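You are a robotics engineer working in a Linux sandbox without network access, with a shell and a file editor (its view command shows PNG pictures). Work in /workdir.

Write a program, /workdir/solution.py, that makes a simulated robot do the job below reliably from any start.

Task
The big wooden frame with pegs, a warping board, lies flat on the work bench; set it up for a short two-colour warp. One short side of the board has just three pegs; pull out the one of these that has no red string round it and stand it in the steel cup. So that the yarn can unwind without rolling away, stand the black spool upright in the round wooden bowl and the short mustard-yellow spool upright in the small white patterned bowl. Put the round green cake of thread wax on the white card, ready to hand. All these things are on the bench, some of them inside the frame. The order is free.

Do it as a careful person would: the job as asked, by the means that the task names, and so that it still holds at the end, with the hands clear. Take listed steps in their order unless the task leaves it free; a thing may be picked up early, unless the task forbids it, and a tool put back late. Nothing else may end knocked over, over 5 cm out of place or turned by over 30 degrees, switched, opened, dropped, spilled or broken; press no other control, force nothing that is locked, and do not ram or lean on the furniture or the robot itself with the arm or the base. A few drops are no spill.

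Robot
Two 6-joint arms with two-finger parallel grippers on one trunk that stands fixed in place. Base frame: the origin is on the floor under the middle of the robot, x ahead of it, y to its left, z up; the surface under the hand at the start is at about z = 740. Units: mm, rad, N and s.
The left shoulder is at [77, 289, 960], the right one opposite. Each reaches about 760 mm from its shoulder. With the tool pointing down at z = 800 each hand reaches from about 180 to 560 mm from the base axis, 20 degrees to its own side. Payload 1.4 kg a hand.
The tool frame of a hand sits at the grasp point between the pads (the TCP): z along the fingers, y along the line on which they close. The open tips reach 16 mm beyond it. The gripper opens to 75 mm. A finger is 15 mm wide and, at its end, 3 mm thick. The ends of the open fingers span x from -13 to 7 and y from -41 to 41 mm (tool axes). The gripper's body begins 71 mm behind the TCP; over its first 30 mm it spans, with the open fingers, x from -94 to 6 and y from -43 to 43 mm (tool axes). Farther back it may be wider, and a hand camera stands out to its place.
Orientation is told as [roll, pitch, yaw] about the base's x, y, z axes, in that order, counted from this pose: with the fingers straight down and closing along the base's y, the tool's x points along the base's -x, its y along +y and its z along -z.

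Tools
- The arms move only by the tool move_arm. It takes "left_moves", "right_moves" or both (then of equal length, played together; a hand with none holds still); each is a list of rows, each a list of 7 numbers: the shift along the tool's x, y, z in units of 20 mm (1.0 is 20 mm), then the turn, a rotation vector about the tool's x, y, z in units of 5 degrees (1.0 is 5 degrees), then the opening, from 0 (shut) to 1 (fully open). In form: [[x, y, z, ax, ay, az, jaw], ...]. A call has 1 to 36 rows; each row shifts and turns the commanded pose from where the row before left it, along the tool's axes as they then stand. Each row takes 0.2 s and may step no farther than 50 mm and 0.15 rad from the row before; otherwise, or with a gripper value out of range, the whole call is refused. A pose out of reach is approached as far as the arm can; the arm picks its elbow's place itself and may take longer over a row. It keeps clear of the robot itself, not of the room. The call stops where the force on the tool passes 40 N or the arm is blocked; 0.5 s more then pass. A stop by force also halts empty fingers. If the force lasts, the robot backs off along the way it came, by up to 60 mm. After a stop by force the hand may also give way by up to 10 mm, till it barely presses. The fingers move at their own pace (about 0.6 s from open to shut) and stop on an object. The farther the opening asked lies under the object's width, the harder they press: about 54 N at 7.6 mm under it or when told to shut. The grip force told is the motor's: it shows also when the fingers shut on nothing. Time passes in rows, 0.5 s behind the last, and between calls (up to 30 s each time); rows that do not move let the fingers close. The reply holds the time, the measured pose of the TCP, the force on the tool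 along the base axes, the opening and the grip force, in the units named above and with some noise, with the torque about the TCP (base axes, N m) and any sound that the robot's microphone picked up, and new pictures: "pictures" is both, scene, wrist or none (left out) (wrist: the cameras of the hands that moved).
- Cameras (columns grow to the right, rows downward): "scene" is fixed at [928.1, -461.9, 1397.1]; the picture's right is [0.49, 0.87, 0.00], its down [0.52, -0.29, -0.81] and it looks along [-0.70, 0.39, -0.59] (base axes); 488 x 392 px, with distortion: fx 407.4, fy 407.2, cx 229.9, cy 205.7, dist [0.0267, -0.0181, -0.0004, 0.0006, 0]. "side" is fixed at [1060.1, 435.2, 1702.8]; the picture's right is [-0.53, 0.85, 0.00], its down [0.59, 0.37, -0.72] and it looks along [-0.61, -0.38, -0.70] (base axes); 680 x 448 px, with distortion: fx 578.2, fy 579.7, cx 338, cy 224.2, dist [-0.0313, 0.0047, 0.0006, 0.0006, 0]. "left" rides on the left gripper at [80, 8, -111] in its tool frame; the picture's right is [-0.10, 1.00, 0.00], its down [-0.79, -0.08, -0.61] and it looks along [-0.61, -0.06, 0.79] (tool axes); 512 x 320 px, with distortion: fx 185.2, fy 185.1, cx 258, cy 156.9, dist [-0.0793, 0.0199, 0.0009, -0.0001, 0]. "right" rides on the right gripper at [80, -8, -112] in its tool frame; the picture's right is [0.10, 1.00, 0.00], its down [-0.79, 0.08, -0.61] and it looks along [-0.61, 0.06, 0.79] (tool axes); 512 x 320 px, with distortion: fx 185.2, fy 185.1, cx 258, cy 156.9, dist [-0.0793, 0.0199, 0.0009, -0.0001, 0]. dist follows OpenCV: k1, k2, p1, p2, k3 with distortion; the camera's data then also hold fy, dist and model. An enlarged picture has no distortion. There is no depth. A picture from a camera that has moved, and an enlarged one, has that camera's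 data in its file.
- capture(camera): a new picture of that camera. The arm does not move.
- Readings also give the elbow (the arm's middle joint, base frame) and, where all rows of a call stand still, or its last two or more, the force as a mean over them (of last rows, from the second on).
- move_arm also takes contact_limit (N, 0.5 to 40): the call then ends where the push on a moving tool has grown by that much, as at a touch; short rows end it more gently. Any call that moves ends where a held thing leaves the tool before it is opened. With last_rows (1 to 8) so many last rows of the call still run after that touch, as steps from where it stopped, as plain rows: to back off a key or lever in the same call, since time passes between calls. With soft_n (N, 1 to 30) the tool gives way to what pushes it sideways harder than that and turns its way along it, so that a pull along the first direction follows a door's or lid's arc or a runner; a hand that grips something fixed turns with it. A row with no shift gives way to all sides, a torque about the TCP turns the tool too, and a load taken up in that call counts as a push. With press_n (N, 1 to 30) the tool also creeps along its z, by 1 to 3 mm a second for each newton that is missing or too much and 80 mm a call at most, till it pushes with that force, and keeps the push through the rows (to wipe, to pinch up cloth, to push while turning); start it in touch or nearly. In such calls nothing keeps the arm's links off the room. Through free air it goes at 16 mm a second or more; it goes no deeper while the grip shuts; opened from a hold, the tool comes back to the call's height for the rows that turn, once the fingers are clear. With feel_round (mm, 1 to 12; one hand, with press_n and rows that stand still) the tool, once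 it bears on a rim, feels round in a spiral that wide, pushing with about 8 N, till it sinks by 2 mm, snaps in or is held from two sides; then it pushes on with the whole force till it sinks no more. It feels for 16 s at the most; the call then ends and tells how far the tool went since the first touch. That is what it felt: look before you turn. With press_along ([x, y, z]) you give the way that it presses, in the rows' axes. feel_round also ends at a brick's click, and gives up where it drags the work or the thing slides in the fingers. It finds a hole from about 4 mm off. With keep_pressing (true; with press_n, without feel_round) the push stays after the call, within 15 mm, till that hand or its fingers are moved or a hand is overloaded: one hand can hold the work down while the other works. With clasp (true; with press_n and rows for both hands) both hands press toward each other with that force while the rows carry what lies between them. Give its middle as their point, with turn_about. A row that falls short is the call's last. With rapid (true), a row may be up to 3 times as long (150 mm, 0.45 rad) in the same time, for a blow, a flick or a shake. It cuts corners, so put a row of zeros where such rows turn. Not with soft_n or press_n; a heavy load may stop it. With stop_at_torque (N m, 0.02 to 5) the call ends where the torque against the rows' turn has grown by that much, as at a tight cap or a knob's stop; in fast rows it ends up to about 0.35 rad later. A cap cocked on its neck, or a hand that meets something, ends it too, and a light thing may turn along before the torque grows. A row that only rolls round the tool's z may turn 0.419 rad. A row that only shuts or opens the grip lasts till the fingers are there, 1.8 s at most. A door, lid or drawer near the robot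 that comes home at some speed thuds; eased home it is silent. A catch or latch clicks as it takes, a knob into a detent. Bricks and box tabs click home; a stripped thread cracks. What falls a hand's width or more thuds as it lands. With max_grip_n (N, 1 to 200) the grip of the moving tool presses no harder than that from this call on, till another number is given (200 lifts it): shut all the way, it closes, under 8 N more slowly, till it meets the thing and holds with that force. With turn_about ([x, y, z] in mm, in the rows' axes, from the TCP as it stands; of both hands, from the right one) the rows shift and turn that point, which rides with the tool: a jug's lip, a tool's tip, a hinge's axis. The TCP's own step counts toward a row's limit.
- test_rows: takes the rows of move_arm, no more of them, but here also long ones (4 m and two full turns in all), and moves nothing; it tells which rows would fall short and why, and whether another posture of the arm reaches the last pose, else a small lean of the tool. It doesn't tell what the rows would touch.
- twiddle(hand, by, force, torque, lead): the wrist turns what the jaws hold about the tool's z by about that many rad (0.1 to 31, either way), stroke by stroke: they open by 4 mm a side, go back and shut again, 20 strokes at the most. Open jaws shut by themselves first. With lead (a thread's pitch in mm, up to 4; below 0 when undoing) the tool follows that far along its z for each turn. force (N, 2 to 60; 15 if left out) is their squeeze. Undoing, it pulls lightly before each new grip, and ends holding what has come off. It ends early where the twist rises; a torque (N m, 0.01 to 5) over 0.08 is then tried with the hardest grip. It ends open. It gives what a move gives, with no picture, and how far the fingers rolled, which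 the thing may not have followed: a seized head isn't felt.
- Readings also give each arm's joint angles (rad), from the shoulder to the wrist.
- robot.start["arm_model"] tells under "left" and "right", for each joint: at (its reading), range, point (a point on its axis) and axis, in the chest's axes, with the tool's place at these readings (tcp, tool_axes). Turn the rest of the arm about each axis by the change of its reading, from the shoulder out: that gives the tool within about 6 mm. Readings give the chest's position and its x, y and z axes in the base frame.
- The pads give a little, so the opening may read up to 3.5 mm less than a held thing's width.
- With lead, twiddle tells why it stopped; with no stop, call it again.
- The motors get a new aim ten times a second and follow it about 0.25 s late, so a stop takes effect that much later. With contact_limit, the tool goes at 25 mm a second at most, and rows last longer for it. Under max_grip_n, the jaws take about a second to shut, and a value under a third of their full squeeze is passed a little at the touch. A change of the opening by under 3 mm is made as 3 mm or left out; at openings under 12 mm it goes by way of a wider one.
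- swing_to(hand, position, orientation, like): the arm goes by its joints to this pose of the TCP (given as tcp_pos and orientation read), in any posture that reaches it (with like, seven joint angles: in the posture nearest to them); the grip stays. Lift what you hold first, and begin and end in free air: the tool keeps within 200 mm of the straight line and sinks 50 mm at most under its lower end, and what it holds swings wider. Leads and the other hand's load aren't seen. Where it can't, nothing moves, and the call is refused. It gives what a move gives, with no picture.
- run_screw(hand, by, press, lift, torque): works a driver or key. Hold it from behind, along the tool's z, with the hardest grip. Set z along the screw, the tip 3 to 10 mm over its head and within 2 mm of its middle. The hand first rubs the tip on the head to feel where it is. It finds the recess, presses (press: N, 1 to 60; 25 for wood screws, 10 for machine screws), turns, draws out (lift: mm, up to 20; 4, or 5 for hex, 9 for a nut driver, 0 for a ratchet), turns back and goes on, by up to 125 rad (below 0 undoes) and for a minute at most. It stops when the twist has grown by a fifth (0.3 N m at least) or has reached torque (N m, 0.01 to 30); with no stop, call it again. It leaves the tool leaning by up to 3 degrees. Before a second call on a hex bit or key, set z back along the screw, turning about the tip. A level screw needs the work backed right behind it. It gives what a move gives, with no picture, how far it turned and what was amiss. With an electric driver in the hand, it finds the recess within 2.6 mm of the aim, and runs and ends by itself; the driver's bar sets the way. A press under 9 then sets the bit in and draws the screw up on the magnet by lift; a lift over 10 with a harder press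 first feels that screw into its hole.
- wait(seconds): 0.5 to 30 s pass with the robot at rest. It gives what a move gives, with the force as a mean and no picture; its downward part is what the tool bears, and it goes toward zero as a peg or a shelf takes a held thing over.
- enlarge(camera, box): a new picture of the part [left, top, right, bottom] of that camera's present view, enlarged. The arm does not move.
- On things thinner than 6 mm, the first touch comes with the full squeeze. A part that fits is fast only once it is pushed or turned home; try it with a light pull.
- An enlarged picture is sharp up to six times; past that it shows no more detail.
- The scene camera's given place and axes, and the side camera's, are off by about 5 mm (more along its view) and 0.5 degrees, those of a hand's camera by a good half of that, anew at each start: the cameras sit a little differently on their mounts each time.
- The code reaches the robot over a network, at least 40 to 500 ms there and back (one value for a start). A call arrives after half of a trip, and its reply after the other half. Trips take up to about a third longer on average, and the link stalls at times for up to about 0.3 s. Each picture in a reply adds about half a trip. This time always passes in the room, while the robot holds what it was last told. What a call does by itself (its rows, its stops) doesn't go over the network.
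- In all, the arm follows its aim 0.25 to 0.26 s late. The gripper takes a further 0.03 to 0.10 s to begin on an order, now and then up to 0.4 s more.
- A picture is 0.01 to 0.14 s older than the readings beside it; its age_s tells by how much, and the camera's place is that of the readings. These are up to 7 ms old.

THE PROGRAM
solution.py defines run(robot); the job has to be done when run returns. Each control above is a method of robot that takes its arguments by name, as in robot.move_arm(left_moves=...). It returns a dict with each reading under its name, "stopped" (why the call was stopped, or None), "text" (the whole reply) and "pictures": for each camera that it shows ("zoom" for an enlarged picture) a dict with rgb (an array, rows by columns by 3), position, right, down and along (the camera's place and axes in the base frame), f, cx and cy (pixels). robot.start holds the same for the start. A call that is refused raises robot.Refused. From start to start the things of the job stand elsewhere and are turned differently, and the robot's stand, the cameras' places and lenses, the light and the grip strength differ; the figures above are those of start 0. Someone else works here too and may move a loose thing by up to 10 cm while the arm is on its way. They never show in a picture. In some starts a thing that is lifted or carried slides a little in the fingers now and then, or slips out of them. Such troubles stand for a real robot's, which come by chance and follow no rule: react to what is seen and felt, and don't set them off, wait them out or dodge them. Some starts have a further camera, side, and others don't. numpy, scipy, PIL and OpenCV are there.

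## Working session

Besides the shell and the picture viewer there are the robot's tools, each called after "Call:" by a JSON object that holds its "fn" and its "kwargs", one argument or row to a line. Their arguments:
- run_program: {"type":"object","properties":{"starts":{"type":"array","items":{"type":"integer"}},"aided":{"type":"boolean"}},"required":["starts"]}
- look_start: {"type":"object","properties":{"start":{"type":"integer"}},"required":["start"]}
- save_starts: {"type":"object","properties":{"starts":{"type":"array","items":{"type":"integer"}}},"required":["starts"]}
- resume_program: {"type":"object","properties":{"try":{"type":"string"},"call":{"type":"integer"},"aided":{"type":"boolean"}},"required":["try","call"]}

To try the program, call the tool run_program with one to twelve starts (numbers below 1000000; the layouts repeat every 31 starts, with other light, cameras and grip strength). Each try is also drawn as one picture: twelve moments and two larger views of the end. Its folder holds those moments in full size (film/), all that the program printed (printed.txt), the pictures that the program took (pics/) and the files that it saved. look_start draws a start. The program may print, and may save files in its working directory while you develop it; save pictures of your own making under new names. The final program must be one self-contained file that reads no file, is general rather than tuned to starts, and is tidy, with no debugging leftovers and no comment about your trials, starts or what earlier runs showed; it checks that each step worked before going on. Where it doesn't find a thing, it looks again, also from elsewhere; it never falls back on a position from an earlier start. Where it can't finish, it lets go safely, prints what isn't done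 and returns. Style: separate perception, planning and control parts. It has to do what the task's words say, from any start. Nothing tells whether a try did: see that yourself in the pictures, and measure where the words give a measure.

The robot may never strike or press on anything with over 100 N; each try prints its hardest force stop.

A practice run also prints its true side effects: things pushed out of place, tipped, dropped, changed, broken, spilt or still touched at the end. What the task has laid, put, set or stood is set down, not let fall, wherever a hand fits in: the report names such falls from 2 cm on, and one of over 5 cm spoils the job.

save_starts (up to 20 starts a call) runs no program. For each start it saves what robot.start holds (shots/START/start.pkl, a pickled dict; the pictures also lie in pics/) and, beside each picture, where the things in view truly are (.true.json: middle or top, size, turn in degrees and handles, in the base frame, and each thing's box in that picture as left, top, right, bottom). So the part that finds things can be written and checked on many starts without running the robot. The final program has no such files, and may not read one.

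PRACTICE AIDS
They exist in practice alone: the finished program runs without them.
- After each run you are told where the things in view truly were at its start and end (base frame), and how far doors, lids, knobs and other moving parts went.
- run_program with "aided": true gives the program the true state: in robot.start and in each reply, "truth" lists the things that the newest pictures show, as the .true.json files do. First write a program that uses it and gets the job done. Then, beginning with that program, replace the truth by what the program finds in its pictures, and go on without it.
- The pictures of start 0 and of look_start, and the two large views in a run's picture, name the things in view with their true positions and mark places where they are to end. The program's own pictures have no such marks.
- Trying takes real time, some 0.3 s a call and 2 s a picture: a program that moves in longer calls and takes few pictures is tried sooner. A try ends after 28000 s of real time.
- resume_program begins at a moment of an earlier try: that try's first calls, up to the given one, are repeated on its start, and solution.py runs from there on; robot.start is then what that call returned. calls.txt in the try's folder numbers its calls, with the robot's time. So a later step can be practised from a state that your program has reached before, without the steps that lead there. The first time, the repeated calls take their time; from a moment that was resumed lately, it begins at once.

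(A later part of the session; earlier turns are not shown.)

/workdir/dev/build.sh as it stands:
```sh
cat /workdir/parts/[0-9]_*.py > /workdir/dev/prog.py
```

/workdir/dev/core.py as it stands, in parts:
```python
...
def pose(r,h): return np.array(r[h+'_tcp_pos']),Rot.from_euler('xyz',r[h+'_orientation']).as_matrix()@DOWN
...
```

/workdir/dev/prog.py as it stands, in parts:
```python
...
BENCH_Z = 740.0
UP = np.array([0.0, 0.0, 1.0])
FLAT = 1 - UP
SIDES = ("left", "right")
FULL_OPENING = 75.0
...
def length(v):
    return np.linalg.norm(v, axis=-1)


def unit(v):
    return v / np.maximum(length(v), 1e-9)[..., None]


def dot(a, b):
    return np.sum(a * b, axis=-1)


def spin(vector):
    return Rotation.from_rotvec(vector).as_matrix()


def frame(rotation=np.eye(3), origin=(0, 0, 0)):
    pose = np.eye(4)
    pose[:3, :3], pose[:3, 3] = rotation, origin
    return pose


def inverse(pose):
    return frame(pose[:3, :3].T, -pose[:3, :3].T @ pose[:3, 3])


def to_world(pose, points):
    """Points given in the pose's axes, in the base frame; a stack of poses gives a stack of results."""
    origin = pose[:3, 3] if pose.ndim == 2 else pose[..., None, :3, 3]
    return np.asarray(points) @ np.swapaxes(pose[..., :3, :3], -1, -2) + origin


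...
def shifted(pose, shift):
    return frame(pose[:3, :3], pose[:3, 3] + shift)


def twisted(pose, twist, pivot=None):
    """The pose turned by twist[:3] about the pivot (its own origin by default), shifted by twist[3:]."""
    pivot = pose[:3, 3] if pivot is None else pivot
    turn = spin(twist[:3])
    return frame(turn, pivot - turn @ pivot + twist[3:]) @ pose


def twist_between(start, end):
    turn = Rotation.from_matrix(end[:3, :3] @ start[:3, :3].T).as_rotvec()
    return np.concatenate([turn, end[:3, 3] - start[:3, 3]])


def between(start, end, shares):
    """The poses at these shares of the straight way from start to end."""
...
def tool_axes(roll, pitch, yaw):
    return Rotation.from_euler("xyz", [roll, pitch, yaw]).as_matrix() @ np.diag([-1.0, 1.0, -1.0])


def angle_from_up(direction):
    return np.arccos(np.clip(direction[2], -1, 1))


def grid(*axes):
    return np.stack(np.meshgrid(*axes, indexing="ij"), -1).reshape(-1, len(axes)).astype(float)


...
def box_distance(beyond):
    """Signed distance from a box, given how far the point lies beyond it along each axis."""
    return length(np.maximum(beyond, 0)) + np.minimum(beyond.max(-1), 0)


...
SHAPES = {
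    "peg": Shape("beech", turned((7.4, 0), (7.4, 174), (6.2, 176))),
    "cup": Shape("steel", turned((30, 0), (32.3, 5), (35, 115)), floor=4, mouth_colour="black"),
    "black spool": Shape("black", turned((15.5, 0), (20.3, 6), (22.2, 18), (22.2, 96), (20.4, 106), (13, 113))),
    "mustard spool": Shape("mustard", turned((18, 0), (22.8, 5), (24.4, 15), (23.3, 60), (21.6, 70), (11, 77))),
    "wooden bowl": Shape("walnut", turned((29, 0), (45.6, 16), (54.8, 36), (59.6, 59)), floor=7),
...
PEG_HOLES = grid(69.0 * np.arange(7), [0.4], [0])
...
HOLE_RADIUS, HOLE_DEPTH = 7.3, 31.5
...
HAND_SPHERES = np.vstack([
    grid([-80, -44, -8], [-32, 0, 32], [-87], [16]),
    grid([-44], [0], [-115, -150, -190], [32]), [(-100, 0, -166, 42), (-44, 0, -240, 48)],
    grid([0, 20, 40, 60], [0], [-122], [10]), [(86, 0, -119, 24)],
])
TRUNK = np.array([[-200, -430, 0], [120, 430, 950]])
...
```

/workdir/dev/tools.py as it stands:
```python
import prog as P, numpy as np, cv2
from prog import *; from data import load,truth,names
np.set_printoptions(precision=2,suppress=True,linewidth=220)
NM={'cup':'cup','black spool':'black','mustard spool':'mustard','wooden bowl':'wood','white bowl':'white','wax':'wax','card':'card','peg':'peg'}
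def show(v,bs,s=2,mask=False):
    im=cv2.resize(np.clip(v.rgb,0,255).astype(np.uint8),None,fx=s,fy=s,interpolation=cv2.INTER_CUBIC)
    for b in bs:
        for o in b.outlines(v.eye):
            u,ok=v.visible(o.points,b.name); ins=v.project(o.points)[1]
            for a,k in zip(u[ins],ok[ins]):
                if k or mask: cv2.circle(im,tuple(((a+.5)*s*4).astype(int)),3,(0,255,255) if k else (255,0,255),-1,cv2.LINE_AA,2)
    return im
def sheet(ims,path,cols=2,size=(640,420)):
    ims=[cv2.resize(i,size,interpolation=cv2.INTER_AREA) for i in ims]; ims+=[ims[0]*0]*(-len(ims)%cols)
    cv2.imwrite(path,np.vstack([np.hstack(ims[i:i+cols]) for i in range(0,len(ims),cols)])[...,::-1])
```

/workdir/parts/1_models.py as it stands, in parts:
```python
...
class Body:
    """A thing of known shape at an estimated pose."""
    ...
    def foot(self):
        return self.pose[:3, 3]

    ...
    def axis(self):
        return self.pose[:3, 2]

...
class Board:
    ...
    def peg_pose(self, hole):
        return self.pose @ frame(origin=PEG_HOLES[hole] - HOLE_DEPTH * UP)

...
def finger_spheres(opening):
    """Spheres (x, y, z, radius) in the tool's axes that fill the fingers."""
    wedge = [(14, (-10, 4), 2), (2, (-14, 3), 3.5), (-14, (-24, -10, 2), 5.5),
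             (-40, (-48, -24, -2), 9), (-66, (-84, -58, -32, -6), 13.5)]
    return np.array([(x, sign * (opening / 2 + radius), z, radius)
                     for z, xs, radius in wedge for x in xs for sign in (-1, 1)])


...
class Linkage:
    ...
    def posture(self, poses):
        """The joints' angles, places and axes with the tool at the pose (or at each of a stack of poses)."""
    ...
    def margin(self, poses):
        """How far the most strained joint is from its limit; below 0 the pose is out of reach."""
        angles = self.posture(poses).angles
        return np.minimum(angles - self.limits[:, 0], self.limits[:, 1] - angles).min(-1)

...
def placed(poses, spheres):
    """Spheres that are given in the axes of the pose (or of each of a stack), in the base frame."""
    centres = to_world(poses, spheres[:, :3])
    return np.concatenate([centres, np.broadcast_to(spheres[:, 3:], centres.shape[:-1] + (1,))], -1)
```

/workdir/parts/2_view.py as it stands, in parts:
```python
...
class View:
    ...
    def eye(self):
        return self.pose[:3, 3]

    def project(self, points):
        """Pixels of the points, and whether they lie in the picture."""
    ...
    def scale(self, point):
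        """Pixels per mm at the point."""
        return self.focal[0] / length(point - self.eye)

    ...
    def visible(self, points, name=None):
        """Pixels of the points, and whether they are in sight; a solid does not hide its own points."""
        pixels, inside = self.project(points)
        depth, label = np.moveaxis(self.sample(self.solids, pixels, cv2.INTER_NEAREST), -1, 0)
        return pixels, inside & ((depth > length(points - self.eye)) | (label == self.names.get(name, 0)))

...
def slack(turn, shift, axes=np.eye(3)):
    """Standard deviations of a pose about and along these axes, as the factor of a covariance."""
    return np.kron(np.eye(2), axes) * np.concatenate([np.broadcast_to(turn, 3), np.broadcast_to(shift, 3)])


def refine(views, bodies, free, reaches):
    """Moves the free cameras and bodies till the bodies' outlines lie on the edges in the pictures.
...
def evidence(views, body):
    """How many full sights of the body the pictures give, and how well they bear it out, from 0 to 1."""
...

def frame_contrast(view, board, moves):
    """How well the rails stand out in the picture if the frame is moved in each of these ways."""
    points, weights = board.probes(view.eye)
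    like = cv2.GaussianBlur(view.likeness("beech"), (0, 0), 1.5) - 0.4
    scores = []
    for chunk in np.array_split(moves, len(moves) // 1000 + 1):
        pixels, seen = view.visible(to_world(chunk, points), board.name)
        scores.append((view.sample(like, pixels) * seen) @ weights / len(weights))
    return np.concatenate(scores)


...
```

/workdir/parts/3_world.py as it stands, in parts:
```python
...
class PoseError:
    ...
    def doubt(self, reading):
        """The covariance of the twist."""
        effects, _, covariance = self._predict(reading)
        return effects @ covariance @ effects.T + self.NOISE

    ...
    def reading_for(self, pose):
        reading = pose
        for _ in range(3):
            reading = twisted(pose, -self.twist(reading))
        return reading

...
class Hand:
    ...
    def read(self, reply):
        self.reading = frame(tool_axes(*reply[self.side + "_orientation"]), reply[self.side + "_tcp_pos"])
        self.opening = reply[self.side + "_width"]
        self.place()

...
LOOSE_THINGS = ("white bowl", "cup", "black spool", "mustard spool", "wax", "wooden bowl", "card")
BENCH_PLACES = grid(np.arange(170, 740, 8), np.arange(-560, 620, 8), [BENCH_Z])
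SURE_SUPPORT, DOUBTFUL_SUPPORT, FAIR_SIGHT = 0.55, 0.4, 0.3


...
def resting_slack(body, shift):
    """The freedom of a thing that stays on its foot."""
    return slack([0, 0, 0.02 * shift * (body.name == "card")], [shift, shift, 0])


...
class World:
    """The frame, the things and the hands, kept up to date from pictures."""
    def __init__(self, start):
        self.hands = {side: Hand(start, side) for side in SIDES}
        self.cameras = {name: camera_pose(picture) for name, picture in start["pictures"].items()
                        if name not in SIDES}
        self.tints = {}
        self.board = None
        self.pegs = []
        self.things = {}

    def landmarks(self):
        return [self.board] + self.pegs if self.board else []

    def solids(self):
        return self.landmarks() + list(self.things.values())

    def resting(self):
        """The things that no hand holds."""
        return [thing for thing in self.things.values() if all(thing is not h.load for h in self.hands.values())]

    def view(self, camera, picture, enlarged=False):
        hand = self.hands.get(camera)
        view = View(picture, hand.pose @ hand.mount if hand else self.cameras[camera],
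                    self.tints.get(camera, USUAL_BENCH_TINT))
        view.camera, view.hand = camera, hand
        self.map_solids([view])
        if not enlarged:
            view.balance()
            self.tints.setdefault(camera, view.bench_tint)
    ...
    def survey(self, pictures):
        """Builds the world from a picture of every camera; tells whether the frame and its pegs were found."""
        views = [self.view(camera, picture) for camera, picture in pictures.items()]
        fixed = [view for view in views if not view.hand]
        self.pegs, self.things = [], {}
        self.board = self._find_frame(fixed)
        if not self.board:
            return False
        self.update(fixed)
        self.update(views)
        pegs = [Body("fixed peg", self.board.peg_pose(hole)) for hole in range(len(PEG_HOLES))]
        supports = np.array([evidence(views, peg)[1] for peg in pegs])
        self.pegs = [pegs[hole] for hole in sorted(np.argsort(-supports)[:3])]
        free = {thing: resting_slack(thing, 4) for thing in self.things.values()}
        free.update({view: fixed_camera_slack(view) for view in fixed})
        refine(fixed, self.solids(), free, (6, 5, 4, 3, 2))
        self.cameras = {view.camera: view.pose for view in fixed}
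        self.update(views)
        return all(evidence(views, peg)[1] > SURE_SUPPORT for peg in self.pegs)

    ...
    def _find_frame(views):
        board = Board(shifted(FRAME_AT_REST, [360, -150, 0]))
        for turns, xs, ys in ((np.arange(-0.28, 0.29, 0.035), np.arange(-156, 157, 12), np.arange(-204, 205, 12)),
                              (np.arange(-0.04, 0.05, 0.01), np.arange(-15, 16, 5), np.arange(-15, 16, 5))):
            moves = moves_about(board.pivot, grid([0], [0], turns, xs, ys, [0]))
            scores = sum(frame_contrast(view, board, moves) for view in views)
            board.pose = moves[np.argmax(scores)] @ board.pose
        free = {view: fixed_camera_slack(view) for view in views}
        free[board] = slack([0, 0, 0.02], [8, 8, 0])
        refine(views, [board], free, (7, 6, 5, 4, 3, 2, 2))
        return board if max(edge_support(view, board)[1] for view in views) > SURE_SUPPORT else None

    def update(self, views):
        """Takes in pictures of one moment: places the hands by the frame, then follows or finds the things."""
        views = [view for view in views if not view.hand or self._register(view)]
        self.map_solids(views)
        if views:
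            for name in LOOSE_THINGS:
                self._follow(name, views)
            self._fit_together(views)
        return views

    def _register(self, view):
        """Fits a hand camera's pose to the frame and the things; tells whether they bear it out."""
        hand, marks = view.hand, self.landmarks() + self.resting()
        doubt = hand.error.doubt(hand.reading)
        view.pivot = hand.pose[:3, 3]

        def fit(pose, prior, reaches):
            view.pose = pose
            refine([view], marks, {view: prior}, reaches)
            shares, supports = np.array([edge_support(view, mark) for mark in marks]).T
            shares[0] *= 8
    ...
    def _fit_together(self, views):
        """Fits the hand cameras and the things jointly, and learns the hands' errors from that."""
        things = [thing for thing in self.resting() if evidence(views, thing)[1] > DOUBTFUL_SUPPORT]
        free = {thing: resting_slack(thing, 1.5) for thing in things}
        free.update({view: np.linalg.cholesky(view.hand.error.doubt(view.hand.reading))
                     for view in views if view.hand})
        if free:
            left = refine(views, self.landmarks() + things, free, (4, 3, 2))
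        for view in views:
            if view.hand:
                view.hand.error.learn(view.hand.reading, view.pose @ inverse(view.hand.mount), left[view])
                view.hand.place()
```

```bash
cd /workdir/parts; python - <<'E'
p='3_world.py'; s=open(p).read()
s=s.replace('''        pegs = [Body("fixed peg", self.board.peg_pose(hole)) for hole in range(len(PEG_HOLES))]
        supports = np.array([evidence(views, peg)[1] for peg in pegs])
        self.pegs = [pegs[hole] for hole in sorted(np.argsort(-supports)[:3])]
        free =''','''        self.find_pegs(views)
        free =''')
s=s.replace('''        self.update(views)
        return all(evidence(views, peg)[1] > SURE_SUPPORT for peg in self.pegs)
''','''        self.things = {}
        self.update(views)
        return True

    def find_pegs(self, views):
        """Takes the three holes that look most like having a peg; tells whether that is beyond doubt."""
        pegs = [Body("fixed peg", self.board.peg_pose(hole)) for hole in range(len(PEG_HOLES))]
        supports = np.array([evidence(views, peg)[1] for peg in pegs])
        order = np.argsort(-supports)
        self.pegs = [pegs[hole] for hole in sorted(order[:3])]
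        return supports[order[2]] > supports[order[3]] + 0.15

    def find_idle_peg(self, close_ups):
        """Tells the peg without a string from the others, given enlarged pictures of each peg's foot."""
        red = np.array([max([string_redness(view, peg) for view in views], default=np.nan)
                        for peg, views in zip(self.pegs, close_ups)])
        print("red", red)
        if np.sum(red < STRING_REDNESS) == 1 and np.sum(red > STRING_REDNESS) == 2:
            self.things["peg"] = Body("peg", self.pegs.pop(np.argmin(red)).pose)
''')
s=s.replace("tells whether the frame and its pegs were found","tells whether the frame was found")
s=s.replace("for view in views) > SURE_SUPPORT else None","for view in views) > DOUBTFUL_SUPPORT else None")
s=s.replace('''            self._fit_together(views)
        return views
''','''            self._fit_together(views)
        return views

    def fit_load(self, hand, views):
        """Finds how the load lies in the fingers now; tells how well the pictures bear that out."""
        load, axes = hand.load, hand.pose[:3, :3]
        for turn, shift, reaches in ((0.12, 6, (14, 10, 7, 5)), (0.03, 2, (4, 3, 2))):
            about_pads = slack([0.015, turn, 0.015], [shift, 1.5, shift], axes)
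            about_pads[3:] += np.cross(about_pads[:3].T, load.pivot - hand.pose[:3, 3]).T
            refine(views, [load], {load: about_pads}, reaches)
        hand.hold = inverse(hand.pose) @ load.pose
        return evidence(views, load)[1]
''')
s=s.replace("SURE_SUPPORT, DOUBTFUL_SUPPORT, FAIR_SIGHT = 0.55, 0.4, 0.3","SURE_SUPPORT, DOUBTFUL_SUPPORT, FAIR_SIGHT = 0.55, 0.4, 0.3\nSTRING_REDNESS = 0.15")
s=s.replace('''        things = [thing for thing in self.resting() if evidence(views, thing)[1] > DOUBTFUL_SUPPORT]
        free = {thing: resting_slack(thing, 1.5) for thing in things}
''','''        things = [thing for thing in self.resting() if evidence(views, thing)[1] > DOUBTFUL_SUPPORT]
        free = {thing: resting_slack(thing, 1.5) for thing in things if thing.name in LOOSE_THINGS}
''')
open(p,'w').write(s)
p='2_view.py'; s=open(p).read()
s=s.replace('''def frame_contrast(''','''def string_redness(view, peg):
    """How much redder than its bare wood the reddest band round the lower part of the peg is."""
    facing = unit(np.cross(np.cross(peg.axis, view.eye - peg.middle), peg.axis))
    spokes = [spin(angle * peg.axis) @ facing for angle in np.linspace(-0.9, 0.9, 9)]
    heights = np.arange(HOLE_DEPTH + 3, HOLE_DEPTH + 70, 0.4)
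    pixels, seen = view.visible(peg.foot + heights[:, None, None] * peg.axis + 8 * np.array(spokes), peg.name)
    if seen.mean() < 0.8:
        return np.nan
    tints = view.sample(view.tint, pixels)
    bands = np.median(tints[..., 0] + tints[..., 1], axis=1)
    return bands.max() - np.median(bands)


def frame_contrast(''')
open(p,'w').write(s)
E
cat > 4_plan.py <<'E'


# ======================================================================================
# Planning
# ======================================================================================

# pad: the point of the tool that takes the thing; height: where on the thing's axis it does so.
Grip = namedtuple("Grip", "pad height force")
GRIPS = {
    "wax": Grip((1, 0, 11.5), 10, 22),
    "peg": Grip((-3, 0, 2), 142, 60),
    "black spool": Grip((-3, 0, 2), 78, 40),
    "mustard spool": Grip((-3, 0, 3), 50, 40),
}
PARKING = {"left": (250, 400, 985), "right": (250, -410, 985)}
CRUISE_Z = BENCH_Z + 130

# The hand comes by way of far and near to the final pose, and then goes to away.
Stance = namedtuple("Stance", "cost far near final away")


def hold_for(name, tilt):
    """The pose of a thing in the tool's axes if it is taken with the tool tilted that far from its axis."""
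    grip = GRIPS[name]
    return frame(origin=grip.pad) @ inverse(frame(tool_axes(0, -tilt, 0), grip.height * UP))


def release_opening(name):
    return min(FULL_OPENING, 2 * SHAPES[name].radius + 16)


def shortfall(values, wanted):
    return (np.maximum(wanted - values, 0) / wanted) ** 2


class Planner:
    """Chooses arms, grasps and ways that are in reach and clear of everything known."""

    def __init__(self, world):
        self.world = world

    def gaps(self, hand, poses, spheres, ignore=()):
        """For each of the tool's poses, the smallest gap between the spheres it carries and anything else."""
        spheres = placed(poses, spheres)
        centres = spheres[..., :3]
        distances = [solid.distance(centres) for solid in self.world.solids()
                     if solid is not hand.load and solid not in ignore and solid.name != "card"]
        distances.append(box_distance(np.maximum(TRUNK[0] - centres, centres - TRUNK[1])))
        if "bench" not in ignore:
            distances.append(centres[..., 2] - BENCH_Z)
        return (np.min(distances, axis=0) - spheres[..., 3]).min(-1)

    @staticmethod
    def margins(hand, poses):
        sample = poses.reshape(-1, 4, 4)[np.argmax(hand.linkage.margin(poses))]
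        return hand.linkage.margin(poses @ inverse(sample) @ hand.error.reading_for(sample))

    def _best_stance(self, hand, stances, body, opening, ignore):
        """The cheapest of the stances, rated by reach and by room; None if none of them will do."""
        corners = np.array([stance[1:] for stance in stances])
        margins = self.margins(hand, corners).min(1)
        usable = np.flatnonzero(margins > 0.06)
        if not len(usable):
            return None
        poses = np.array([np.vstack([between(a, b, [0, 0.33, 0.67, 1]) for a, b in zip(way, way[1:])])
                          for way in corners[usable]])
        gaps = np.minimum(self.gaps(hand, poses, HAND_SPHERES),
                          self.gaps(hand, poses, finger_spheres(opening), ["bench", body, *ignore])).min(1)
        twist = np.abs(hand.linkage.posture(corners[usable, 2]).angles[:, 4:]).sum(1)
        costs = (np.array([stances[i].cost for i in usable]) + 0.15 * twist
                 + 2 * shortfall(margins[usable], 0.4) + 4 * shortfall(gaps, 22))
        best = np.argmin(np.where(gaps > 0, costs, np.inf))
        return stances[usable[best]]._replace(cost=costs[best]) if gaps[best] > 0 else None

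    @staticmethod
    def _turns(pose, hold, like):
        """The tool's poses that have the thing at this pose, turned about its axis; with a price for each."""
        finals = [pose @ frame(spin(turn * UP)) @ inverse(hold) for turn in np.radians(np.arange(0, 360, 7.5))]
        return [(0 if like is None else length(twist_between(like, final)[:3]), final) for final in finals]

    def pick_stance(self, hand, thing, hold, like=None):
        """How to come at a thing so that it is held in this way; near to the pose like, if given."""
        stances = []
        for price, final in self._turns(thing.pose, hold, like):
            near = shifted(final, -42 * final[:3, 2])
            far = shifted(near, -45 * final[:3, 2])
            far[2, 3] = max(far[2, 3], CRUISE_Z + 15)
            lift = (HOLE_DEPTH + 22) * thing.axis if thing.name == "peg" and thing.axis[2] > 0.9 else 40 * UP
            stances.append(Stance(3 * price, far, near, final, shifted(final, lift)))
        return self._best_stance(hand, stances, thing, FULL_OPENING, [])

    def place_stance(self, hand, thing, hold, goal, like=None):
        """How to set down a thing that is held in this way on the middle of the goal's floor."""
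        floor = goal.shape.floor or goal.shape.height
        stances = []
        for price, final in self._turns(frame(origin=goal.foot + floor * UP), hold, like):
            near = shifted(final, max(goal.shape.height - floor + 16, 35) * UP)
            far = shifted(near, -50 * unit(np.cross(final[:3, 1], UP)))
            far[2, 3] = max(far[2, 3], CRUISE_Z)
            stances.append(Stance(3 * price, far, near, final, shifted(final, 25 * UP - 60 * final[:3, 2])))
        return self._best_stance(hand, stances, thing, release_opening(thing.name), [])

    def grasp(self, thing, goal):
        """The hand and the hold with which the thing is best taken and set down; None if there are none."""
        options = []
        for hand, tilt in itertools.product(self.world.hands.values(), np.radians(np.arange(10, 61, 5))):
            hold = hold_for(thing.name, tilt)
            pick = self.pick_stance(hand, thing, hold)
            place = pick and self.place_stance(hand, thing, hold, goal)
            if place:
                options.append((pick.cost + place.cost + abs(tilt - 0.4), hand, hold))
        return min(options, key=lambda option: option[0])[1:] if options else None

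    def route(self, hand, goal):
        """Poses by way of which the hand gets to the goal with its load; None if there is no clear way."""
        start = hand.pose
        spheres = [HAND_SPHERES, finger_spheres(hand.opening)]
        if hand.load:
            spheres.append(placed(hand.hold, hand.load.spheres()))
        spheres = np.vstack(spheres)
        sideways = unit(np.cross(UP, goal[:3, 3] - start[:3, 3]))
        ways = [between(start, goal, [0, 0.33, 0.67, 1])]
        for shares, rise, swerve in itertools.product(((0, 1), (0, 0.7), (0.3, 1), (0.3, 0.7)),
                                                      (0, 35, 70, 120, 170), (0, -70, 70)):
            way = between(start, goal, [0, *shares, 1])
            way[1:3, 2, 3] = max(start[2, 3], goal[2, 3]) + rise
            way[1:3, :3, 3] += np.outer(np.mod(shares, 1) > 0, swerve * sideways)
            ways.append(way)
        steps = np.linspace(0, 1, 12)
        poses = np.array([np.vstack([between(a, b, steps) for a, b in zip(way, way[1:])]) for way in ways])
        margins, gaps = self.margins(hand, poses), self.gaps(hand, poses, spheres)
        lowest = (to_world(poses, spheres[:, :3])[..., 2] - spheres[:, 3]).min(-1)
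        strain = 20 * shortfall(gaps, 35) + 10 * shortfall(margins, 0.2) + shortfall(lowest - BENCH_Z, 100)
        costs = dot(length(np.diff(poses[..., :3, 3], axis=1)), 1 + strain[:, 1:])
        clear = (gaps.min(1) > min(4, gaps[0, 0] - 1)) & (margins.min(1) > min(0, margins[0, 0] - 0.01))
        return ways[np.argmin(np.where(clear, costs, np.inf))][1:] if clear.any() else None

    def viewpoint(self, hand, target, heading):
        """A pose from which the hand's camera sees the target, looking about along the heading."""
        poses, costs = [], []
        for turn, tilt, distance in grid(np.linspace(-0.9, 0.9, 13), np.radians([10, 20, 30, 40]), [260, 320, 380]):
            axes = tool_axes(0, -tilt, heading + turn)
            poses.append(frame(axes, target - axes @ (hand.mount[:3, 3] + distance * unit(np.array([-0.33, 0, 1])))))
            costs.append(abs(turn) + abs(tilt - 0.5) + distance / 400)
        poses = np.array(poses)
        gaps = self.gaps(hand, poses, np.vstack([HAND_SPHERES, finger_spheres(FULL_OPENING)]))
        fit = (self.margins(hand, poses) > 0.2) & (gaps > 40) & (poses[:, 2, 3] > CRUISE_Z + 30)
        return poses[np.argmin(np.where(fit, costs, np.inf))] if fit.any() else None
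E
cat > 5_control.py <<'E'


# ======================================================================================
# Control
# ======================================================================================

class Setback(Exception):
    """A step did not go as planned; it calls for a new look and a new plan."""


class Arm:
    """Drives one arm so that its hand gets to true poses, despite soft joints and wrong readings."""

    def __init__(self, robot, world, side):
        self.robot, self.world, self.hand = robot, world, world.hands[side]
        self.command, self.jaw = self.hand.reading, 1.0

    def _send(self, commands, **options):
        """Plays one row for each of the commanded poses."""
        for first in range(0, len(commands), 36):
            rows = []
            for command in commands[first:first + 36]:
                turn, shift = twist_between(np.eye(4), inverse(self.command) @ command).reshape(2, 3)
                rows.append([*(shift / 20).tolist(), *(np.degrees(turn) / 5).tolist(), self.jaw])
                self.command = command
            reply = self.robot.move_arm(**{self.hand.side + "_moves": rows}, pictures="none", **options)
            for hand in self.world.hands.values():
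                hand.read(reply)
            if reply["stopped"] or "out of reach" in reply["text"] or "would meet" in reply["text"]:
                self.command = self.hand.reading
                raise Setback(reply["stopped"] or "a pose was out of reach")

    def _glide(self, commands, speed):
        """Moves the commanded pose through these poses, easing in and out, at up to speed mm a row."""
        corners = [self.command, *commands]
        twists = np.array([twist_between(a, b) for a, b in zip(corners, corners[1:])])
        marks = np.cumsum([0, *(1e-6 + np.maximum(length(twists[:, 3:]) / speed, length(twists[:, :3]) / 0.11))])
        count = int(np.ceil(1.5 * marks[-1]))
        times = np.arange(1, count + 1) / count
        places = np.interp(marks[-1] * times ** 2 * (3 - 2 * times), marks, np.arange(len(corners)))
        legs = np.minimum(places.astype(int), len(commands) - 1)
        self._send([between(corners[leg], corners[leg + 1], [place - leg])[0] for leg, place in zip(legs, places)])

    def travel(self, way):
        self._glide([self.hand.error.reading_for(pose) for pose in way], 28 if self.hand.load else 40)

    def step(self, pose, speed=12):
        """A short move that carries the joints' present lag along."""
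        missing = twist_between(self.hand.reading, self.hand.error.reading_for(pose))
        self._glide([twisted(self.command, missing)], speed)

    def settle(self, pose, within=1.5, speed=12):
        """Moves to the pose and nudges the command till friction has given way."""
        for _ in range(4):
            self.step(pose, speed)
            off = twist_between(self.hand.pose, pose)
            if length(off[3:]) < within and length(off[:3]) < 0.01 * within:
                break
            if length(twist_between(self.hand.reading, self.command)[3:]) > 18:
                break

    def lower_to_touch(self, depth):
        """Goes straight down in small steps till the hand stays behind; tells whether it did."""
        top, sunk = self.hand.pose[2, 3], 0.0
        while sunk < depth:
            sunk += 2
            self._send([shifted(self.command, -2 * UP)])
            if sunk - (top - self.hand.pose[2, 3]) > 2.5:
                return True
        return False

    def open(self, opening):
        self.jaw = float(opening / FULL_OPENING)
        self._send([self.command] * 2)

    def close(self, force):
        self.jaw = 0.0
        self._send([self.command] * 3, max_grip_n=force)


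STEPS = (("wax", "card"), ("peg", "cup"), ("black spool", "wooden bowl"), ("mustard spool", "white bowl"))


class Job:
    """Carries out the steps, looking before and after every move that matters."""

    def __init__(self, robot):
        self.robot = robot
        self.world = World(robot.start)
        self.planner = Planner(self.world)
        self.arms = {side: Arm(robot, self.world, side) for side in SIDES}

    def capture(self, camera):
        return self.robot.capture(camera=camera)["pictures"][camera]

    def look(self, *cameras):
        return self.world.update([self.world.view(camera, self.capture(camera)) for camera in cameras])

    def look_around(self, *arms):
        return self.look(*(arm.hand.side for arm in arms), *self.world.cameras)

    def close_up(self, view, point, radius):
        """An enlarged picture of the point's surroundings, or None if they are not in sight."""
        pixel, inside = view.project(point)
        half = max(radius * view.scale(point), view.size[1] / 12)
        if not inside:
            return None
        box = np.clip([pixel - half, pixel + half], 0, view.size).astype(int).ravel().tolist()
        picture = self.robot.enlarge(camera=view.camera, box=box)["pictures"]["zoom"]
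        return self.world.view(view.camera, picture, enlarged=True)

    def go(self, arm, pose):
        way = self.planner.route(arm.hand, pose)
        if way is None:
            raise Setback("no clear way")
        arm.travel(way)

    def park(self, arm):
        place = PARKING[arm.hand.side]
        if length(arm.hand.pose[:3, 3] - place) > 40:
            self.go(arm, frame(tool_axes(0, 0, 0), place))

    def tell_pegs_apart(self):
        row = to_world(self.world.board.pose, PEG_HOLES.mean(0))
        arm = self.arms["right"]
        self.go(arm, self.planner.viewpoint(arm.hand, row, 0.9))
        views = self.look_around(arm)
        print("pegs sure", self.world.find_pegs(views))
        close_ups = [[self.close_up(view, peg.foot + (HOLE_DEPTH + 33) * peg.axis, 45) for view in views]
                     for peg in self.world.pegs]
        self.world.find_idle_peg([[view for view in views if view] for views in close_ups])

    def pick(self, arm, name, hold):
        hand, like = arm.hand, None
        arm.open(FULL_OPENING)
        stance = self.planner.pick_stance(hand, self.world.things[name], hold)
        self.go(arm, stance.far)
        for stage in ("near", "final", None):
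            self.look_around(arm) if stage == "near" else self.look(hand.side)
            thing = self.world.things.get(name)
            last, stance = stance, thing and self.planner.pick_stance(hand, thing, hold, stance.final)
            if not stance or length(twist_between(last.final, stance.final)[3:]) > 8:
                arm.step(last.far)
                raise Setback(f"the {name} is not where it was")
            if stage:
                arm.settle(getattr(stance, stage), 1.5 if stage == "final" else 4)
        if length(hand.pose[:3, 3] - stance.final[:3, 3]) > 2.5:
            arm.settle(stance.final)
        hold = inverse(hand.pose) @ thing.pose
        arm.close(GRIPS[name].force)
        if abs(hand.opening - 2 * thing.shape.radius + 2) > 6:
            arm.open(FULL_OPENING)
            arm.step(stance.far)
            raise Setback(f"the fingers missed the {name}")
        hand.load, hand.hold = thing, shifted(hold, [0, -to_world(hold, GRIPS[name].height * UP)[1], 0])
        arm.settle(shifted(hand.pose, stance.away[:3, 3] - stance.final[:3, 3]), 5, 7)
        self.watch_load(arm, self.look(hand.side))

    def watch_load(self, arm, views):
        hand = arm.hand
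        if hand.opening < 2 * hand.load.shape.radius - 8:
            name = hand.load.name
            hand.load = None
            del self.world.things[name]
            raise Setback(f"the {name} slipped out")
        close_ups = [self.close_up(view, hand.load.middle, 0.6 * hand.load.shape.height + 35)
                     for view in views if not view.hand]
        self.world.fit_load(hand, [view for view in views if view.hand] + [view for view in close_ups if view])

    def place(self, arm, goal_name):
        hand, thing = arm.hand, arm.hand.load
        stance = self.planner.place_stance(hand, thing, hand.hold, self.world.things[goal_name])
        self.go(arm, stance.far)
        for stage in ("near", "low", "touch"):
            self.watch_load(arm, self.look_around(arm) if stage != "touch" else self.look(hand.side))
            goal = self.world.things[goal_name]
            stance = self.planner.place_stance(hand, thing, hand.hold, goal, stance.final)
            if stage == "near":
                arm.settle(stance.near, 3)
            elif stage == "low":
                arm.settle(shifted(stance.final, 14 * UP), 2)
        arm.step(shifted(stance.final, 4 * UP), 5)
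        print("touch", arm.lower_to_touch(10), thing.foot - goal.foot)
        arm.open(release_opening(thing.name))
        hand.load = None
        thing.pose = frame(origin=thing.foot * FLAT + (goal.foot[2] + (goal.shape.floor or 0)) * UP)
        arm.step(stance.away)
        self.look_around(arm)

    def transfer(self, name, goal_name):
        thing, goal = self.world.things[name], self.world.things[goal_name]
        hand, hold = self.planner.grasp(thing, goal)
        for other in self.arms.values():
            if other.hand is not hand:
                self.park(other)
        arm = self.arms[hand.side]
        self.pick(arm, name, hold)
        self.place(arm, goal_name)

    def run(self):
        self.world.survey(self.robot.start["pictures"])
        self.tell_pegs_apart()
        if "peg" not in self.world.things:
            self.world.things["peg"] = Body("peg", self.world.pegs.pop(0).pose)
        for name, goal in STEPS:
            for _ in range(3):
                try:
                    self.transfer(name, goal)
                    break
                except Setback as setback:
                    print("setback:", setback)
                    self.look_around(*self.arms.values())
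        for arm in self.arms.values():
            self.park(arm)


def run(robot):
    Job(robot).run()
E
cd ../dev; sh build.sh; cat > t_plan.py <<'E'
from tools import *; import sys,time
for s in eval(sys.argv[1]):
    d=load(s); W=World(d); W.survey(d['pictures']); W.things['peg']=Body('peg',W.pegs.pop(0).pose); PL=Planner(W)
    vp=PL.viewpoint(W.hands['right'],to_world(W.board.pose,PEG_HOLES.mean(0)),.9)
    def desc(p): return '%s h%d t%d'%(p[:3,3].round().astype(int),np.degrees(np.arctan2(-p[0,1],p[1,1])),np.degrees(angle_from_up(-p[:3,2])))
    print(s,'view',desc(vp))
    for n,g in STEPS:
        t0=time.time(); r=PL.grasp(W.things[n],W.things[g]); t1=time.time()
        if not r: print('   ',n,'NO PLAN'); continue
        h,hold=r; th=W.things[n]; a=PL.pick_stance(h,th,hold); b=PL.place_stance(h,th,hold,W.things[g])
        def gap(st,op): 
            ps=np.vstack([between(x,y,np.linspace(0,1,5)) for x,y in zip(st[1:],st[2:])]); return '(gap %.0f %.0f m %.2f)'%(PL.gaps(h,ps,HAND_SPHERES).min(),PL.gaps(h,ps,finger_spheres(op),['bench',th]).min(),PL.margins(h,ps).min())
        o='   %-13s %-5s %s %.1f %s -> %s %.1f %s'%(n,h.side,desc(a.final),a.cost,gap(a,75),desc(b.final),b.cost,gap(b,release_opening(n)))
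        h.place(frame(tool_axes(0,0,0),PARKING[h.side])); h.opening=75; r1=PL.route(h,a.far)
        h.load,h.hold=th,hold; h.opening=2*th.shape.radius; h.place(a.away); r2=PL.route(h,b.far); t2=time.time()
        h.place(b.final); h.load=None; h.place(frame(tool_axes(0,0,0),PARKING[h.side]))
        print(o,'t %.1f %.1f'%(t1-t0,t2-t1),'NO ROUTE1' if r1 is None else r1[:,2,3].round(),'NO ROUTE2' if r2 is None else r2[:,2,3].round(),flush=True)
E
export OMP_NUM_THREADS=1; python t_plan.py "range(15)" > /tmp/a.txt 2>&1 & python t_plan.py "range(15,31)" > /tmp/b.txt 2>&1; wait; cat /tmp/a.txt /tmp/b.txt
```

```text
0 view [ 468 -195  924] h51 t30
   wax           left  [417   1 761] h-15 t15 0.1 (gap 28 21 m 0.68) -> [507  72 762] h-45 t15 0.1 (gap 27 22 m 0.61) t 0.7 0.4 [985. 985. 885.] [824. 847. 870.]
   peg           left  [ 376 -140  917] h-52 t31 0.0 (gap 40 95 m 0.39) -> [355 103 886] h-37 t29 0.1 (gap 95 20 m 0.52) t 0.7 0.4 [987. 989. 991.] [1048. 1048. 1013.]
   black spool   left  [365 260 819] h-7 t20 0.0 (gap 34 59 m 0.38) -> [495 191 826] h-14 t20 0.0 (gap 34 24 m 0.82) t 0.7 0.4 [957. 928. 901.] [929. 929. 894.]
   mustard spool right [ 249 -374  792] h75 t20 0.8 (gap 43 54 m 0.20) -> [ 383 -297  796] h0 t20 2.2 (gap 55 6 m 0.46) t 0.4 0.4 [952. 918. 885.] [905. 905. 870.]
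1 view [ 516 -200  924] h51 t30
   wax           left  [465  -3 761] h-22 t20 0.3 (gap 18 16 m 0.64) -> [555  65 761] h22 t20 1.0 (gap 27 16 m -0.10) t 0.6 0.4 [985. 985. 885.] [824. 847. 870.]
   peg           left  [ 424 -145  916] h-52 t41 0.0 (gap 43 95 m 0.39) -> [405  99 886] h-30 t39 0.0 (gap 88 20 m 0.58) t 0.6 0.4 [985. 985. 981.] [1048. 1048. 1013.]
   black spool   left  [415 256 819] h-7 t25 0.0 (gap 33 58 m 0.56) -> [546 187 826] h-15 t24 0.0 (gap 22 24 m 0.66) t 0.6 0.5 [956. 926. 897.] [929. 929. 894.]
   mustard spool right [ 352 -246  792] h-37 t20 0.2 (gap 43 21 m 0.44) -> [ 364 -355  796] h-7 t20 2.2 (gap 50 6 m 0.38) t 0.6 0.4 [952. 918. 885.] [905. 905. 870.]
2 view [ 517 -193  924] h51 t30
   wax           left  [464   3 761] h-22 t20 0.5 (gap 17 15 m 0.65) -> [555  74 761] h-45 t20 0.5 (gap 25 19 m 0.25) t 0.6 0.4 [985. 985. 885.] [870. 870. 870.]
   peg           left  [ 425 -138  916] h-52 t41 0.0 (gap 43 95 m 0.43) -> [405 104 886] h-30 t39 0.0 (gap 88 20 m 0.56) t 0.6 0.4 [985. 985. 981.] [1048. 1048. 1013.]
   black spool   left  [415 262 819] h-7 t25 0.0 (gap 33 58 m 0.55) -> [544 192 826] h-15 t24 0.0 (gap 22 24 m 0.69) t 0.6 0.4 [956. 926. 897.] [929. 929. 894.]
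   mustard spool right [ 279 -323  791] h82 t24 0.8 (gap 41 80 m 0.20) -> [ 453 -308  795] h0 t24 2.1 (gap 31 6 m 0.59) t 0.5 0.4 [952. 918. 885.] [870. 870. 870.]
3 view [ 516 -200  924] h51 t30
   wax           left  [464  -3 761] h-22 t20 0.4 (gap 17 16 m 0.59) -> [554  64 761] h22 t20 0.6 (gap 26 16 m -0.31) t 0.6 0.4 [985. 985. 885.] [824. 847. 870.]
   peg           right [ 423 -149  916] h22 t35 0.0 (gap 42 96 m 0.70) -> [404  93 886] h45 t34 0.1 (gap 91 20 m 0.36) t 0.6 0.4 [986. 987. 988.] [1013. 1013. 1013.]
   black spool   left  [414 255 819] h-7 t25 0.0 (gap 33 57 m 0.58) -> [544 186 826] h-15 t24 0.0 (gap 22 24 m 0.64) t 0.6 0.4 [956. 926. 897.] [929. 929. 894.]
   mustard spool right [ 314 -292  791] h-75 t24 0.4 (gap 34 30 m 0.29) -> [ 417 -347  795] h-7 t25 2.1 (gap 29 6 m 0.46) t 0.5 0.4 [952. 918. 885.] [870. 870. 870.]
4 view [ 522 -202  924] h51 t30
   wax           left  [469  -6 761] h-22 t20 0.4 (gap 17 16 m 0.63) -> [559  62 761] h22 t20 1.1 (gap 27 16 m -0.13) t 0.6 0.4 [985. 985. 885.] [824. 847. 870.]
   peg           left  [ 430 -147  916] h-52 t41 0.0 (gap 43 95 m 0.38) -> [409  95 886] h-30 t39 0.0 (gap 88 20 m 0.58) t 0.6 0.4 [985. 985. 981.] [1048. 1048. 1013.]
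   black spool   left  [419 253 819] h-7 t25 0.0 (gap 33 57 m 0.58) -> [549 183 826] h-15 t24 0.0 (gap 22 24 m 0.64) t 0.6 0.4 [956. 926. 897.] [929. 929. 894.]
   mustard spool right [ 320 -305  791] h-82 t25 0.4 (gap 32 21 m 0.34) -> [ 425 -346  795] h-7 t25 2.1 (gap 26 6 m 0.48) t 0.6 0.4 [952. 918. 885.] [870. 870. 870.]
5 view [ 469 -193  924] h51 t30
   wax           left  [418   2 761] h-15 t15 0.1 (gap 28 21 m 0.54) -> [509  73 762] h-45 t15 0.1 (gap 26 23 m 0.47) t 0.8 0.4 [985. 985. 885.] [824. 847. 870.]
   peg           right [ 377 -143  917] h29 t29 0.0 (gap 40 96 m 0.65) -> [358  99 886] h52 t30 0.0 (gap 95 20 m 0.39) t 0.8 0.4 [987. 990. 992.] [1013. 1013. 1013.]
   black spool   left  [367 262 819] h-7 t20 0.0 (gap 34 59 m 0.47) -> [498 192 826] h-14 t20 0.0 (gap 34 24 m 0.66) t 0.7 0.4 [957. 928. 901.] [929. 929. 894.]
    mustard spool NO PLAN
6 view [ 519 -248  923] h51 t30
   wax           left  [470 -49 761] h-90 t24 1.8 (gap 8 10 m 0.35) -> [558  20 761] h-45 t24 0.8 (gap 20 16 m 0.22) t 0.6 0.4 [985. 985. 885.] [870. 870. 870.]
   peg           right [ 426 -196  917] h14 t30 0.0 (gap 40 96 m 0.73) -> [408  46 886] h45 t29 0.0 (gap 95 20 m 0.45) t 0.6 0.4 [987. 990. 992.] [1013. 1013. 1013.]
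   black spool   left  [419 208 819] h-15 t24 0.0 (gap 33 54 m 0.59) -> [548 138 826] h-15 t24 0.0 (gap 22 24 m 0.58) t 0.7 0.4 [956. 926. 897.] [929. 929. 894.]
   mustard spool right [ 312 -374  792] h-15 t15 0.1 (gap 41 47 m 0.29) -> [ 416 -404  796] h-15 t15 2.3 (gap 48 5 m 0.68) t 0.5 0.4 [952. 918. 885.] [870. 870. 870.]
7 view [ 517 -200  924] h51 t30
   wax           left  [465  -4 761] h-22 t20 0.4 (gap 17 16 m 0.69) -> [555  67 761] h-45 t20 0.6 (gap 26 18 m 0.27) t 0.6 0.4 [985. 985. 885.] [870. 870. 870.]
   peg           right [ 424 -149  916] h22 t35 0.0 (gap 42 96 m 0.72) -> [405  93 886] h45 t34 0.1 (gap 91 20 m 0.34) t 0.6 0.4 [986. 987. 988.] [1013. 1013. 1013.]
   black spool   left  [415 255 819] h-7 t25 0.0 (gap 33 57 m 0.53) -> [545 185 826] h-15 t24 0.0 (gap 22 24 m 0.71) t 0.6 0.4 [956. 926. 897.] [929. 929. 894.]
   mustard spool right [ 276 -246  791] h105 t24 0.8 (gap 41 22 m 0.17) -> [ 403 -369  795] h-7 t25 2.1 (gap 66 6 m 0.43) t 0.6 0.4 [952. 918. 885.] [905. 905. 870.]
8 view [ 515 -197  924] h51 t30
   wax           left  [464  -1 761] h-22 t20 0.4 (gap 17 15 m 0.70) -> [555  70 761] h-45 t20 0.3 (gap 25 19 m 0.29) t 0.6 0.4 [985. 985. 885.] [870. 870. 870.]
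   peg           left  [ 424 -141  916] h-52 t41 0.0 (gap 43 95 m 0.48) -> [405 100 886] h-30 t39 0.0 (gap 88 20 m 0.54) t 0.7 0.4 [984. 982. 981.] [1048. 1048. 1013.]
   black spool   left  [415 258 819] h-7 t25 0.0 (gap 33 58 m 0.53) -> [544 188 826] h-15 t24 0.0 (gap 22 24 m 0.73) t 0.6 0.4 [956. 926. 897.] [929. 929. 894.]
   mustard spool right [ 297 -342  791] h-90 t24 0.3 (gap 37 57 m 0.36) -> [ 447 -356  795] h-7 t25 2.1 (gap 26 6 m 0.67) t 0.5 0.4 [952. 918. 885.] [870. 870. 870.]
9 view [ 521 -245  924] h51 t30
   wax           left  [472 -47 761] h-90 t24 1.6 (gap 9 9 m 0.38) -> [559  22 761] h-45 t24 0.5 (gap 20 16 m 0.32) t 0.5 0.4 [985. 985. 885.] [870. 870. 870.]
   peg           right [ 428 -194  917] h15 t30 0.0 (gap 40 96 m 0.69) -> [410  47 886] h45 t29 0.0 (gap 95 20 m 0.39) t 0.6 0.4 [987. 990. 992.] [1013. 1013. 1013.]
   black spool   left  [418 209 819] h-15 t24 0.0 (gap 33 53 m 0.56) -> [548 140 826] h-15 t24 0.0 (gap 22 24 m 0.64) t 0.7 0.4 [956. 926. 897.] [929. 929. 894.]
   mustard spool right [ 351 -369  792] h-14 t20 0.1 (gap 43 29 m 0.37) -> [ 455 -330  796] h-7 t20 2.2 (gap 47 6 m 0.71) t 0.6 0.4 [952. 918. 885.] [905. 905. 870.]
10 view [ 469 -195  924] h51 t30
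   wax           left  [417   0 761] h-15 t15 0.1 (gap 28 22 m 0.65) -> [507  72 762] h-45 t15 0.1 (gap 27 23 m 0.54) t 0.7 0.4 [985. 985. 885.] [824. 847. 870.]
   peg           right [ 377 -146  917] h30 t29 0.0 (gap 40 96 m 0.66) -> [355  97 886] h52 t30 0.1 (gap 95 20 m 0.37) t 0.7 0.4 [987. 990. 992.] [1013. 1013. 1013.]
   black spool   left  [364 259 819] h-7 t20 0.0 (gap 34 58 m 0.42) -> [495 190 826] h-14 t20 0.0 (gap 34 24 m 0.79) t 0.6 0.4 [957. 928. 901.] [929. 929. 894.]
   mustard spool right [ 272 -315  791] h82 t24 0.8 (gap 41 27 m 0.20) -> [ 391 -310  795] h0 t24 2.2 (gap 26 6 m 0.36) t 0.4 0.4 [952. 918. 885.] [870. 870. 870.]
11 view [ 519 -198  924] h51 t30
   wax           left  [467  -1 761] h-22 t20 0.4 (gap 17 16 m 0.65) -> [557  70 761] h-45 t20 0.9 (gap 25 18 m 0.20) t 0.6 0.4 [985. 985. 885.] [870. 870. 870.]
   peg           left  [ 427 -142  916] h-52 t41 0.0 (gap 43 95 m 0.41) -> [407 101 886] h-30 t39 0.0 (gap 88 20 m 0.57) t 0.7 0.4 [984. 982. 981.] [1048. 1048. 1013.]
   black spool   left  [417 257 819] h-7 t25 0.0 (gap 33 58 m 0.56) -> [547 188 826] h-15 t24 0.0 (gap 22 24 m 0.67) t 0.6 0.4 [956. 926. 897.] [929. 929. 894.]
   mustard spool right [ 361 -379  791] h-37 t24 0.1 (gap 41 23 m 0.34) -> [ 355 -268  795] h37 t24 2.3 (gap 61 6 m 0.30) t 0.6 0.4 [952. 918. 885.] [905. 905. 870.]
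12 view [ 518 -146  924] h51 t30
   wax           left  [467  50 761] h-15 t15 0.1 (gap 28 21 m 0.64) -> [558 121 762] h-45 t15 0.3 (gap 26 23 m 0.29) t 0.6 0.4 [985. 985. 885.] [824. 847. 870.]
   peg           left  [425 -90 917] h-45 t31 0.0 (gap 40 95 m 0.39) -> [406 151 886] h-22 t29 0.0 (gap 95 20 m 0.63) t 0.7 0.4 [987. 989. 991.] [1048. 1048. 1013.]
   black spool   left  [417 310 819] h0 t24 0.0 (gap 33 62 m 0.50) -> [547 240 826] h-7 t25 0.0 (gap 30 24 m 0.80) t 0.6 0.4 [956. 926. 897.] [929. 929. 894.]
   mustard spool right [ 321 -305  791] h-75 t24 0.3 (gap 41 21 m 0.35) -> [ 435 -301  795] h0 t24 2.1 (gap 26 6 m 0.54) t 0.6 0.4 [952. 918. 885.] [870. 870. 870.]
13 view [ 567 -200  924] h51 t30
    wax NO PLAN
   peg           right [ 474 -150  916] h22 t45 0.0 (gap 45 96 m 0.63) -> [454  92 885] h45 t45 0.0 (gap 81 20 m 0.51) t 0.5 0.4 [982. 980. 977.] [1012. 1012. 1012.]
   black spool   left  [464 254 818] h-7 t30 0.0 (gap 32 57 m 0.66) -> [593 184 825] h0 t29 0.0 (gap 34 24 m 0.39) t 0.5 0.5 [955. 924. 894.] [928. 928. 893.]
   mustard spool right [ 454 -244  791] h7 t25 0.0 (gap 41 21 m 0.65) -> [ 508 -345  795] h-7 t25 2.1 (gap 60 6 m 0.82) t 0.7 0.4 [952. 918. 885.] [905. 905. 870.]
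14 view [ 524 -244  924] h51 t30
   wax           left  [473 -46 761] h-90 t24 1.6 (gap 9 10 m 0.38) -> [560  24 761] h-45 t24 0.5 (gap 20 15 m 0.28) t 0.5 0.4 [985. 985. 885.] [870. 870. 870.]
   peg           right [ 430 -193  917] h14 t30 0.0 (gap 40 96 m 0.72) -> [411  49 886] h45 t29 0.0 (gap 95 20 m 0.40) t 0.6 0.4 [987. 990. 992.] [1013. 1013. 1013.]
   black spool   left  [420 212 819] h-15 t24 0.0 (gap 33 52 m 0.57) -> [550 141 826] h-15 t24 0.0 (gap 22 24 m 0.62) t 0.7 0.4 [956. 926. 897.] [929. 929. 894.]
   mustard spool right [ 308 -392  791] h-97 t24 0.3 (gap 38 49 m 0.33) -> [ 430 -324  795] h-7 t25 2.1 (gap 57 6 m 0.48) t 0.5 0.4 [952. 918. 885.] [905. 905. 870.]
15 view [ 570 -244  924] h51 t30
    wax NO PLAN
   peg           right [ 476 -194  916] h14 t40 0.0 (gap 43 96 m 0.75) -> [457  48 886] h37 t39 0.1 (gap 88 20 m 0.50) t 0.5 0.5 [985. 985. 982.] [1013. 1013. 1013.]
   black spool   left  [466 211 818] h-15 t29 0.0 (gap 32 52 m 0.61) -> [596 141 825] h-7 t30 0.1 (gap 20 24 m 0.49) t 0.6 0.4 [955. 924. 894.] [928. 928. 893.]
   mustard spool right [ 324 -403  791] h-82 t25 0.2 (gap 41 55 m 0.38) -> [ 473 -414  795] h-15 t24 2.1 (gap 27 6 m 0.77) t 0.6 0.4 [952. 918. 885.] [870. 870. 870.]
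16 view [ 518 -245  924] h51 t30
   wax           left  [468 -46 761] h-90 t24 1.9 (gap 8 10 m 0.34) -> [556  23 761] h-45 t24 1.0 (gap 20 15 m 0.21) t 0.6 0.4 [985. 985. 885.] [870. 870. 870.]
   peg           right [ 424 -193  917] h14 t30 0.0 (gap 40 96 m 0.73) -> [406  49 886] h45 t29 0.0 (gap 95 20 m 0.40) t 0.6 0.4 [987. 990. 992.] [1013. 1013. 1013.]
   black spool   left  [417 211 819] h-15 t24 0.0 (gap 33 53 m 0.60) -> [546 140 826] h-15 t24 0.0 (gap 22 24 m 0.56) t 0.7 0.4 [956. 926. 897.] [929. 929. 894.]
   mustard spool right [ 331 -400  792] h-22 t20 0.1 (gap 43 29 m 0.32) -> [ 422 -417  796] h-14 t20 2.2 (gap 38 6 m 0.64) t 0.6 0.4 [952. 918. 885.] [870. 870. 870.]
17 view [ 518 -250  924] h51 t30
   wax           left  [468 -50 761] h-90 t24 1.6 (gap 9 9 m 0.41) -> [555  19 761] h-45 t24 0.5 (gap 20 15 m 0.35) t 0.5 0.4 [985. 985. 885.] [870. 870. 870.]
   peg           right [ 425 -198  917] h14 t30 0.0 (gap 40 96 m 0.73) -> [406  43 886] h45 t29 0.0 (gap 95 20 m 0.42) t 0.6 0.4 [987. 990. 992.] [1013. 1013. 1013.]
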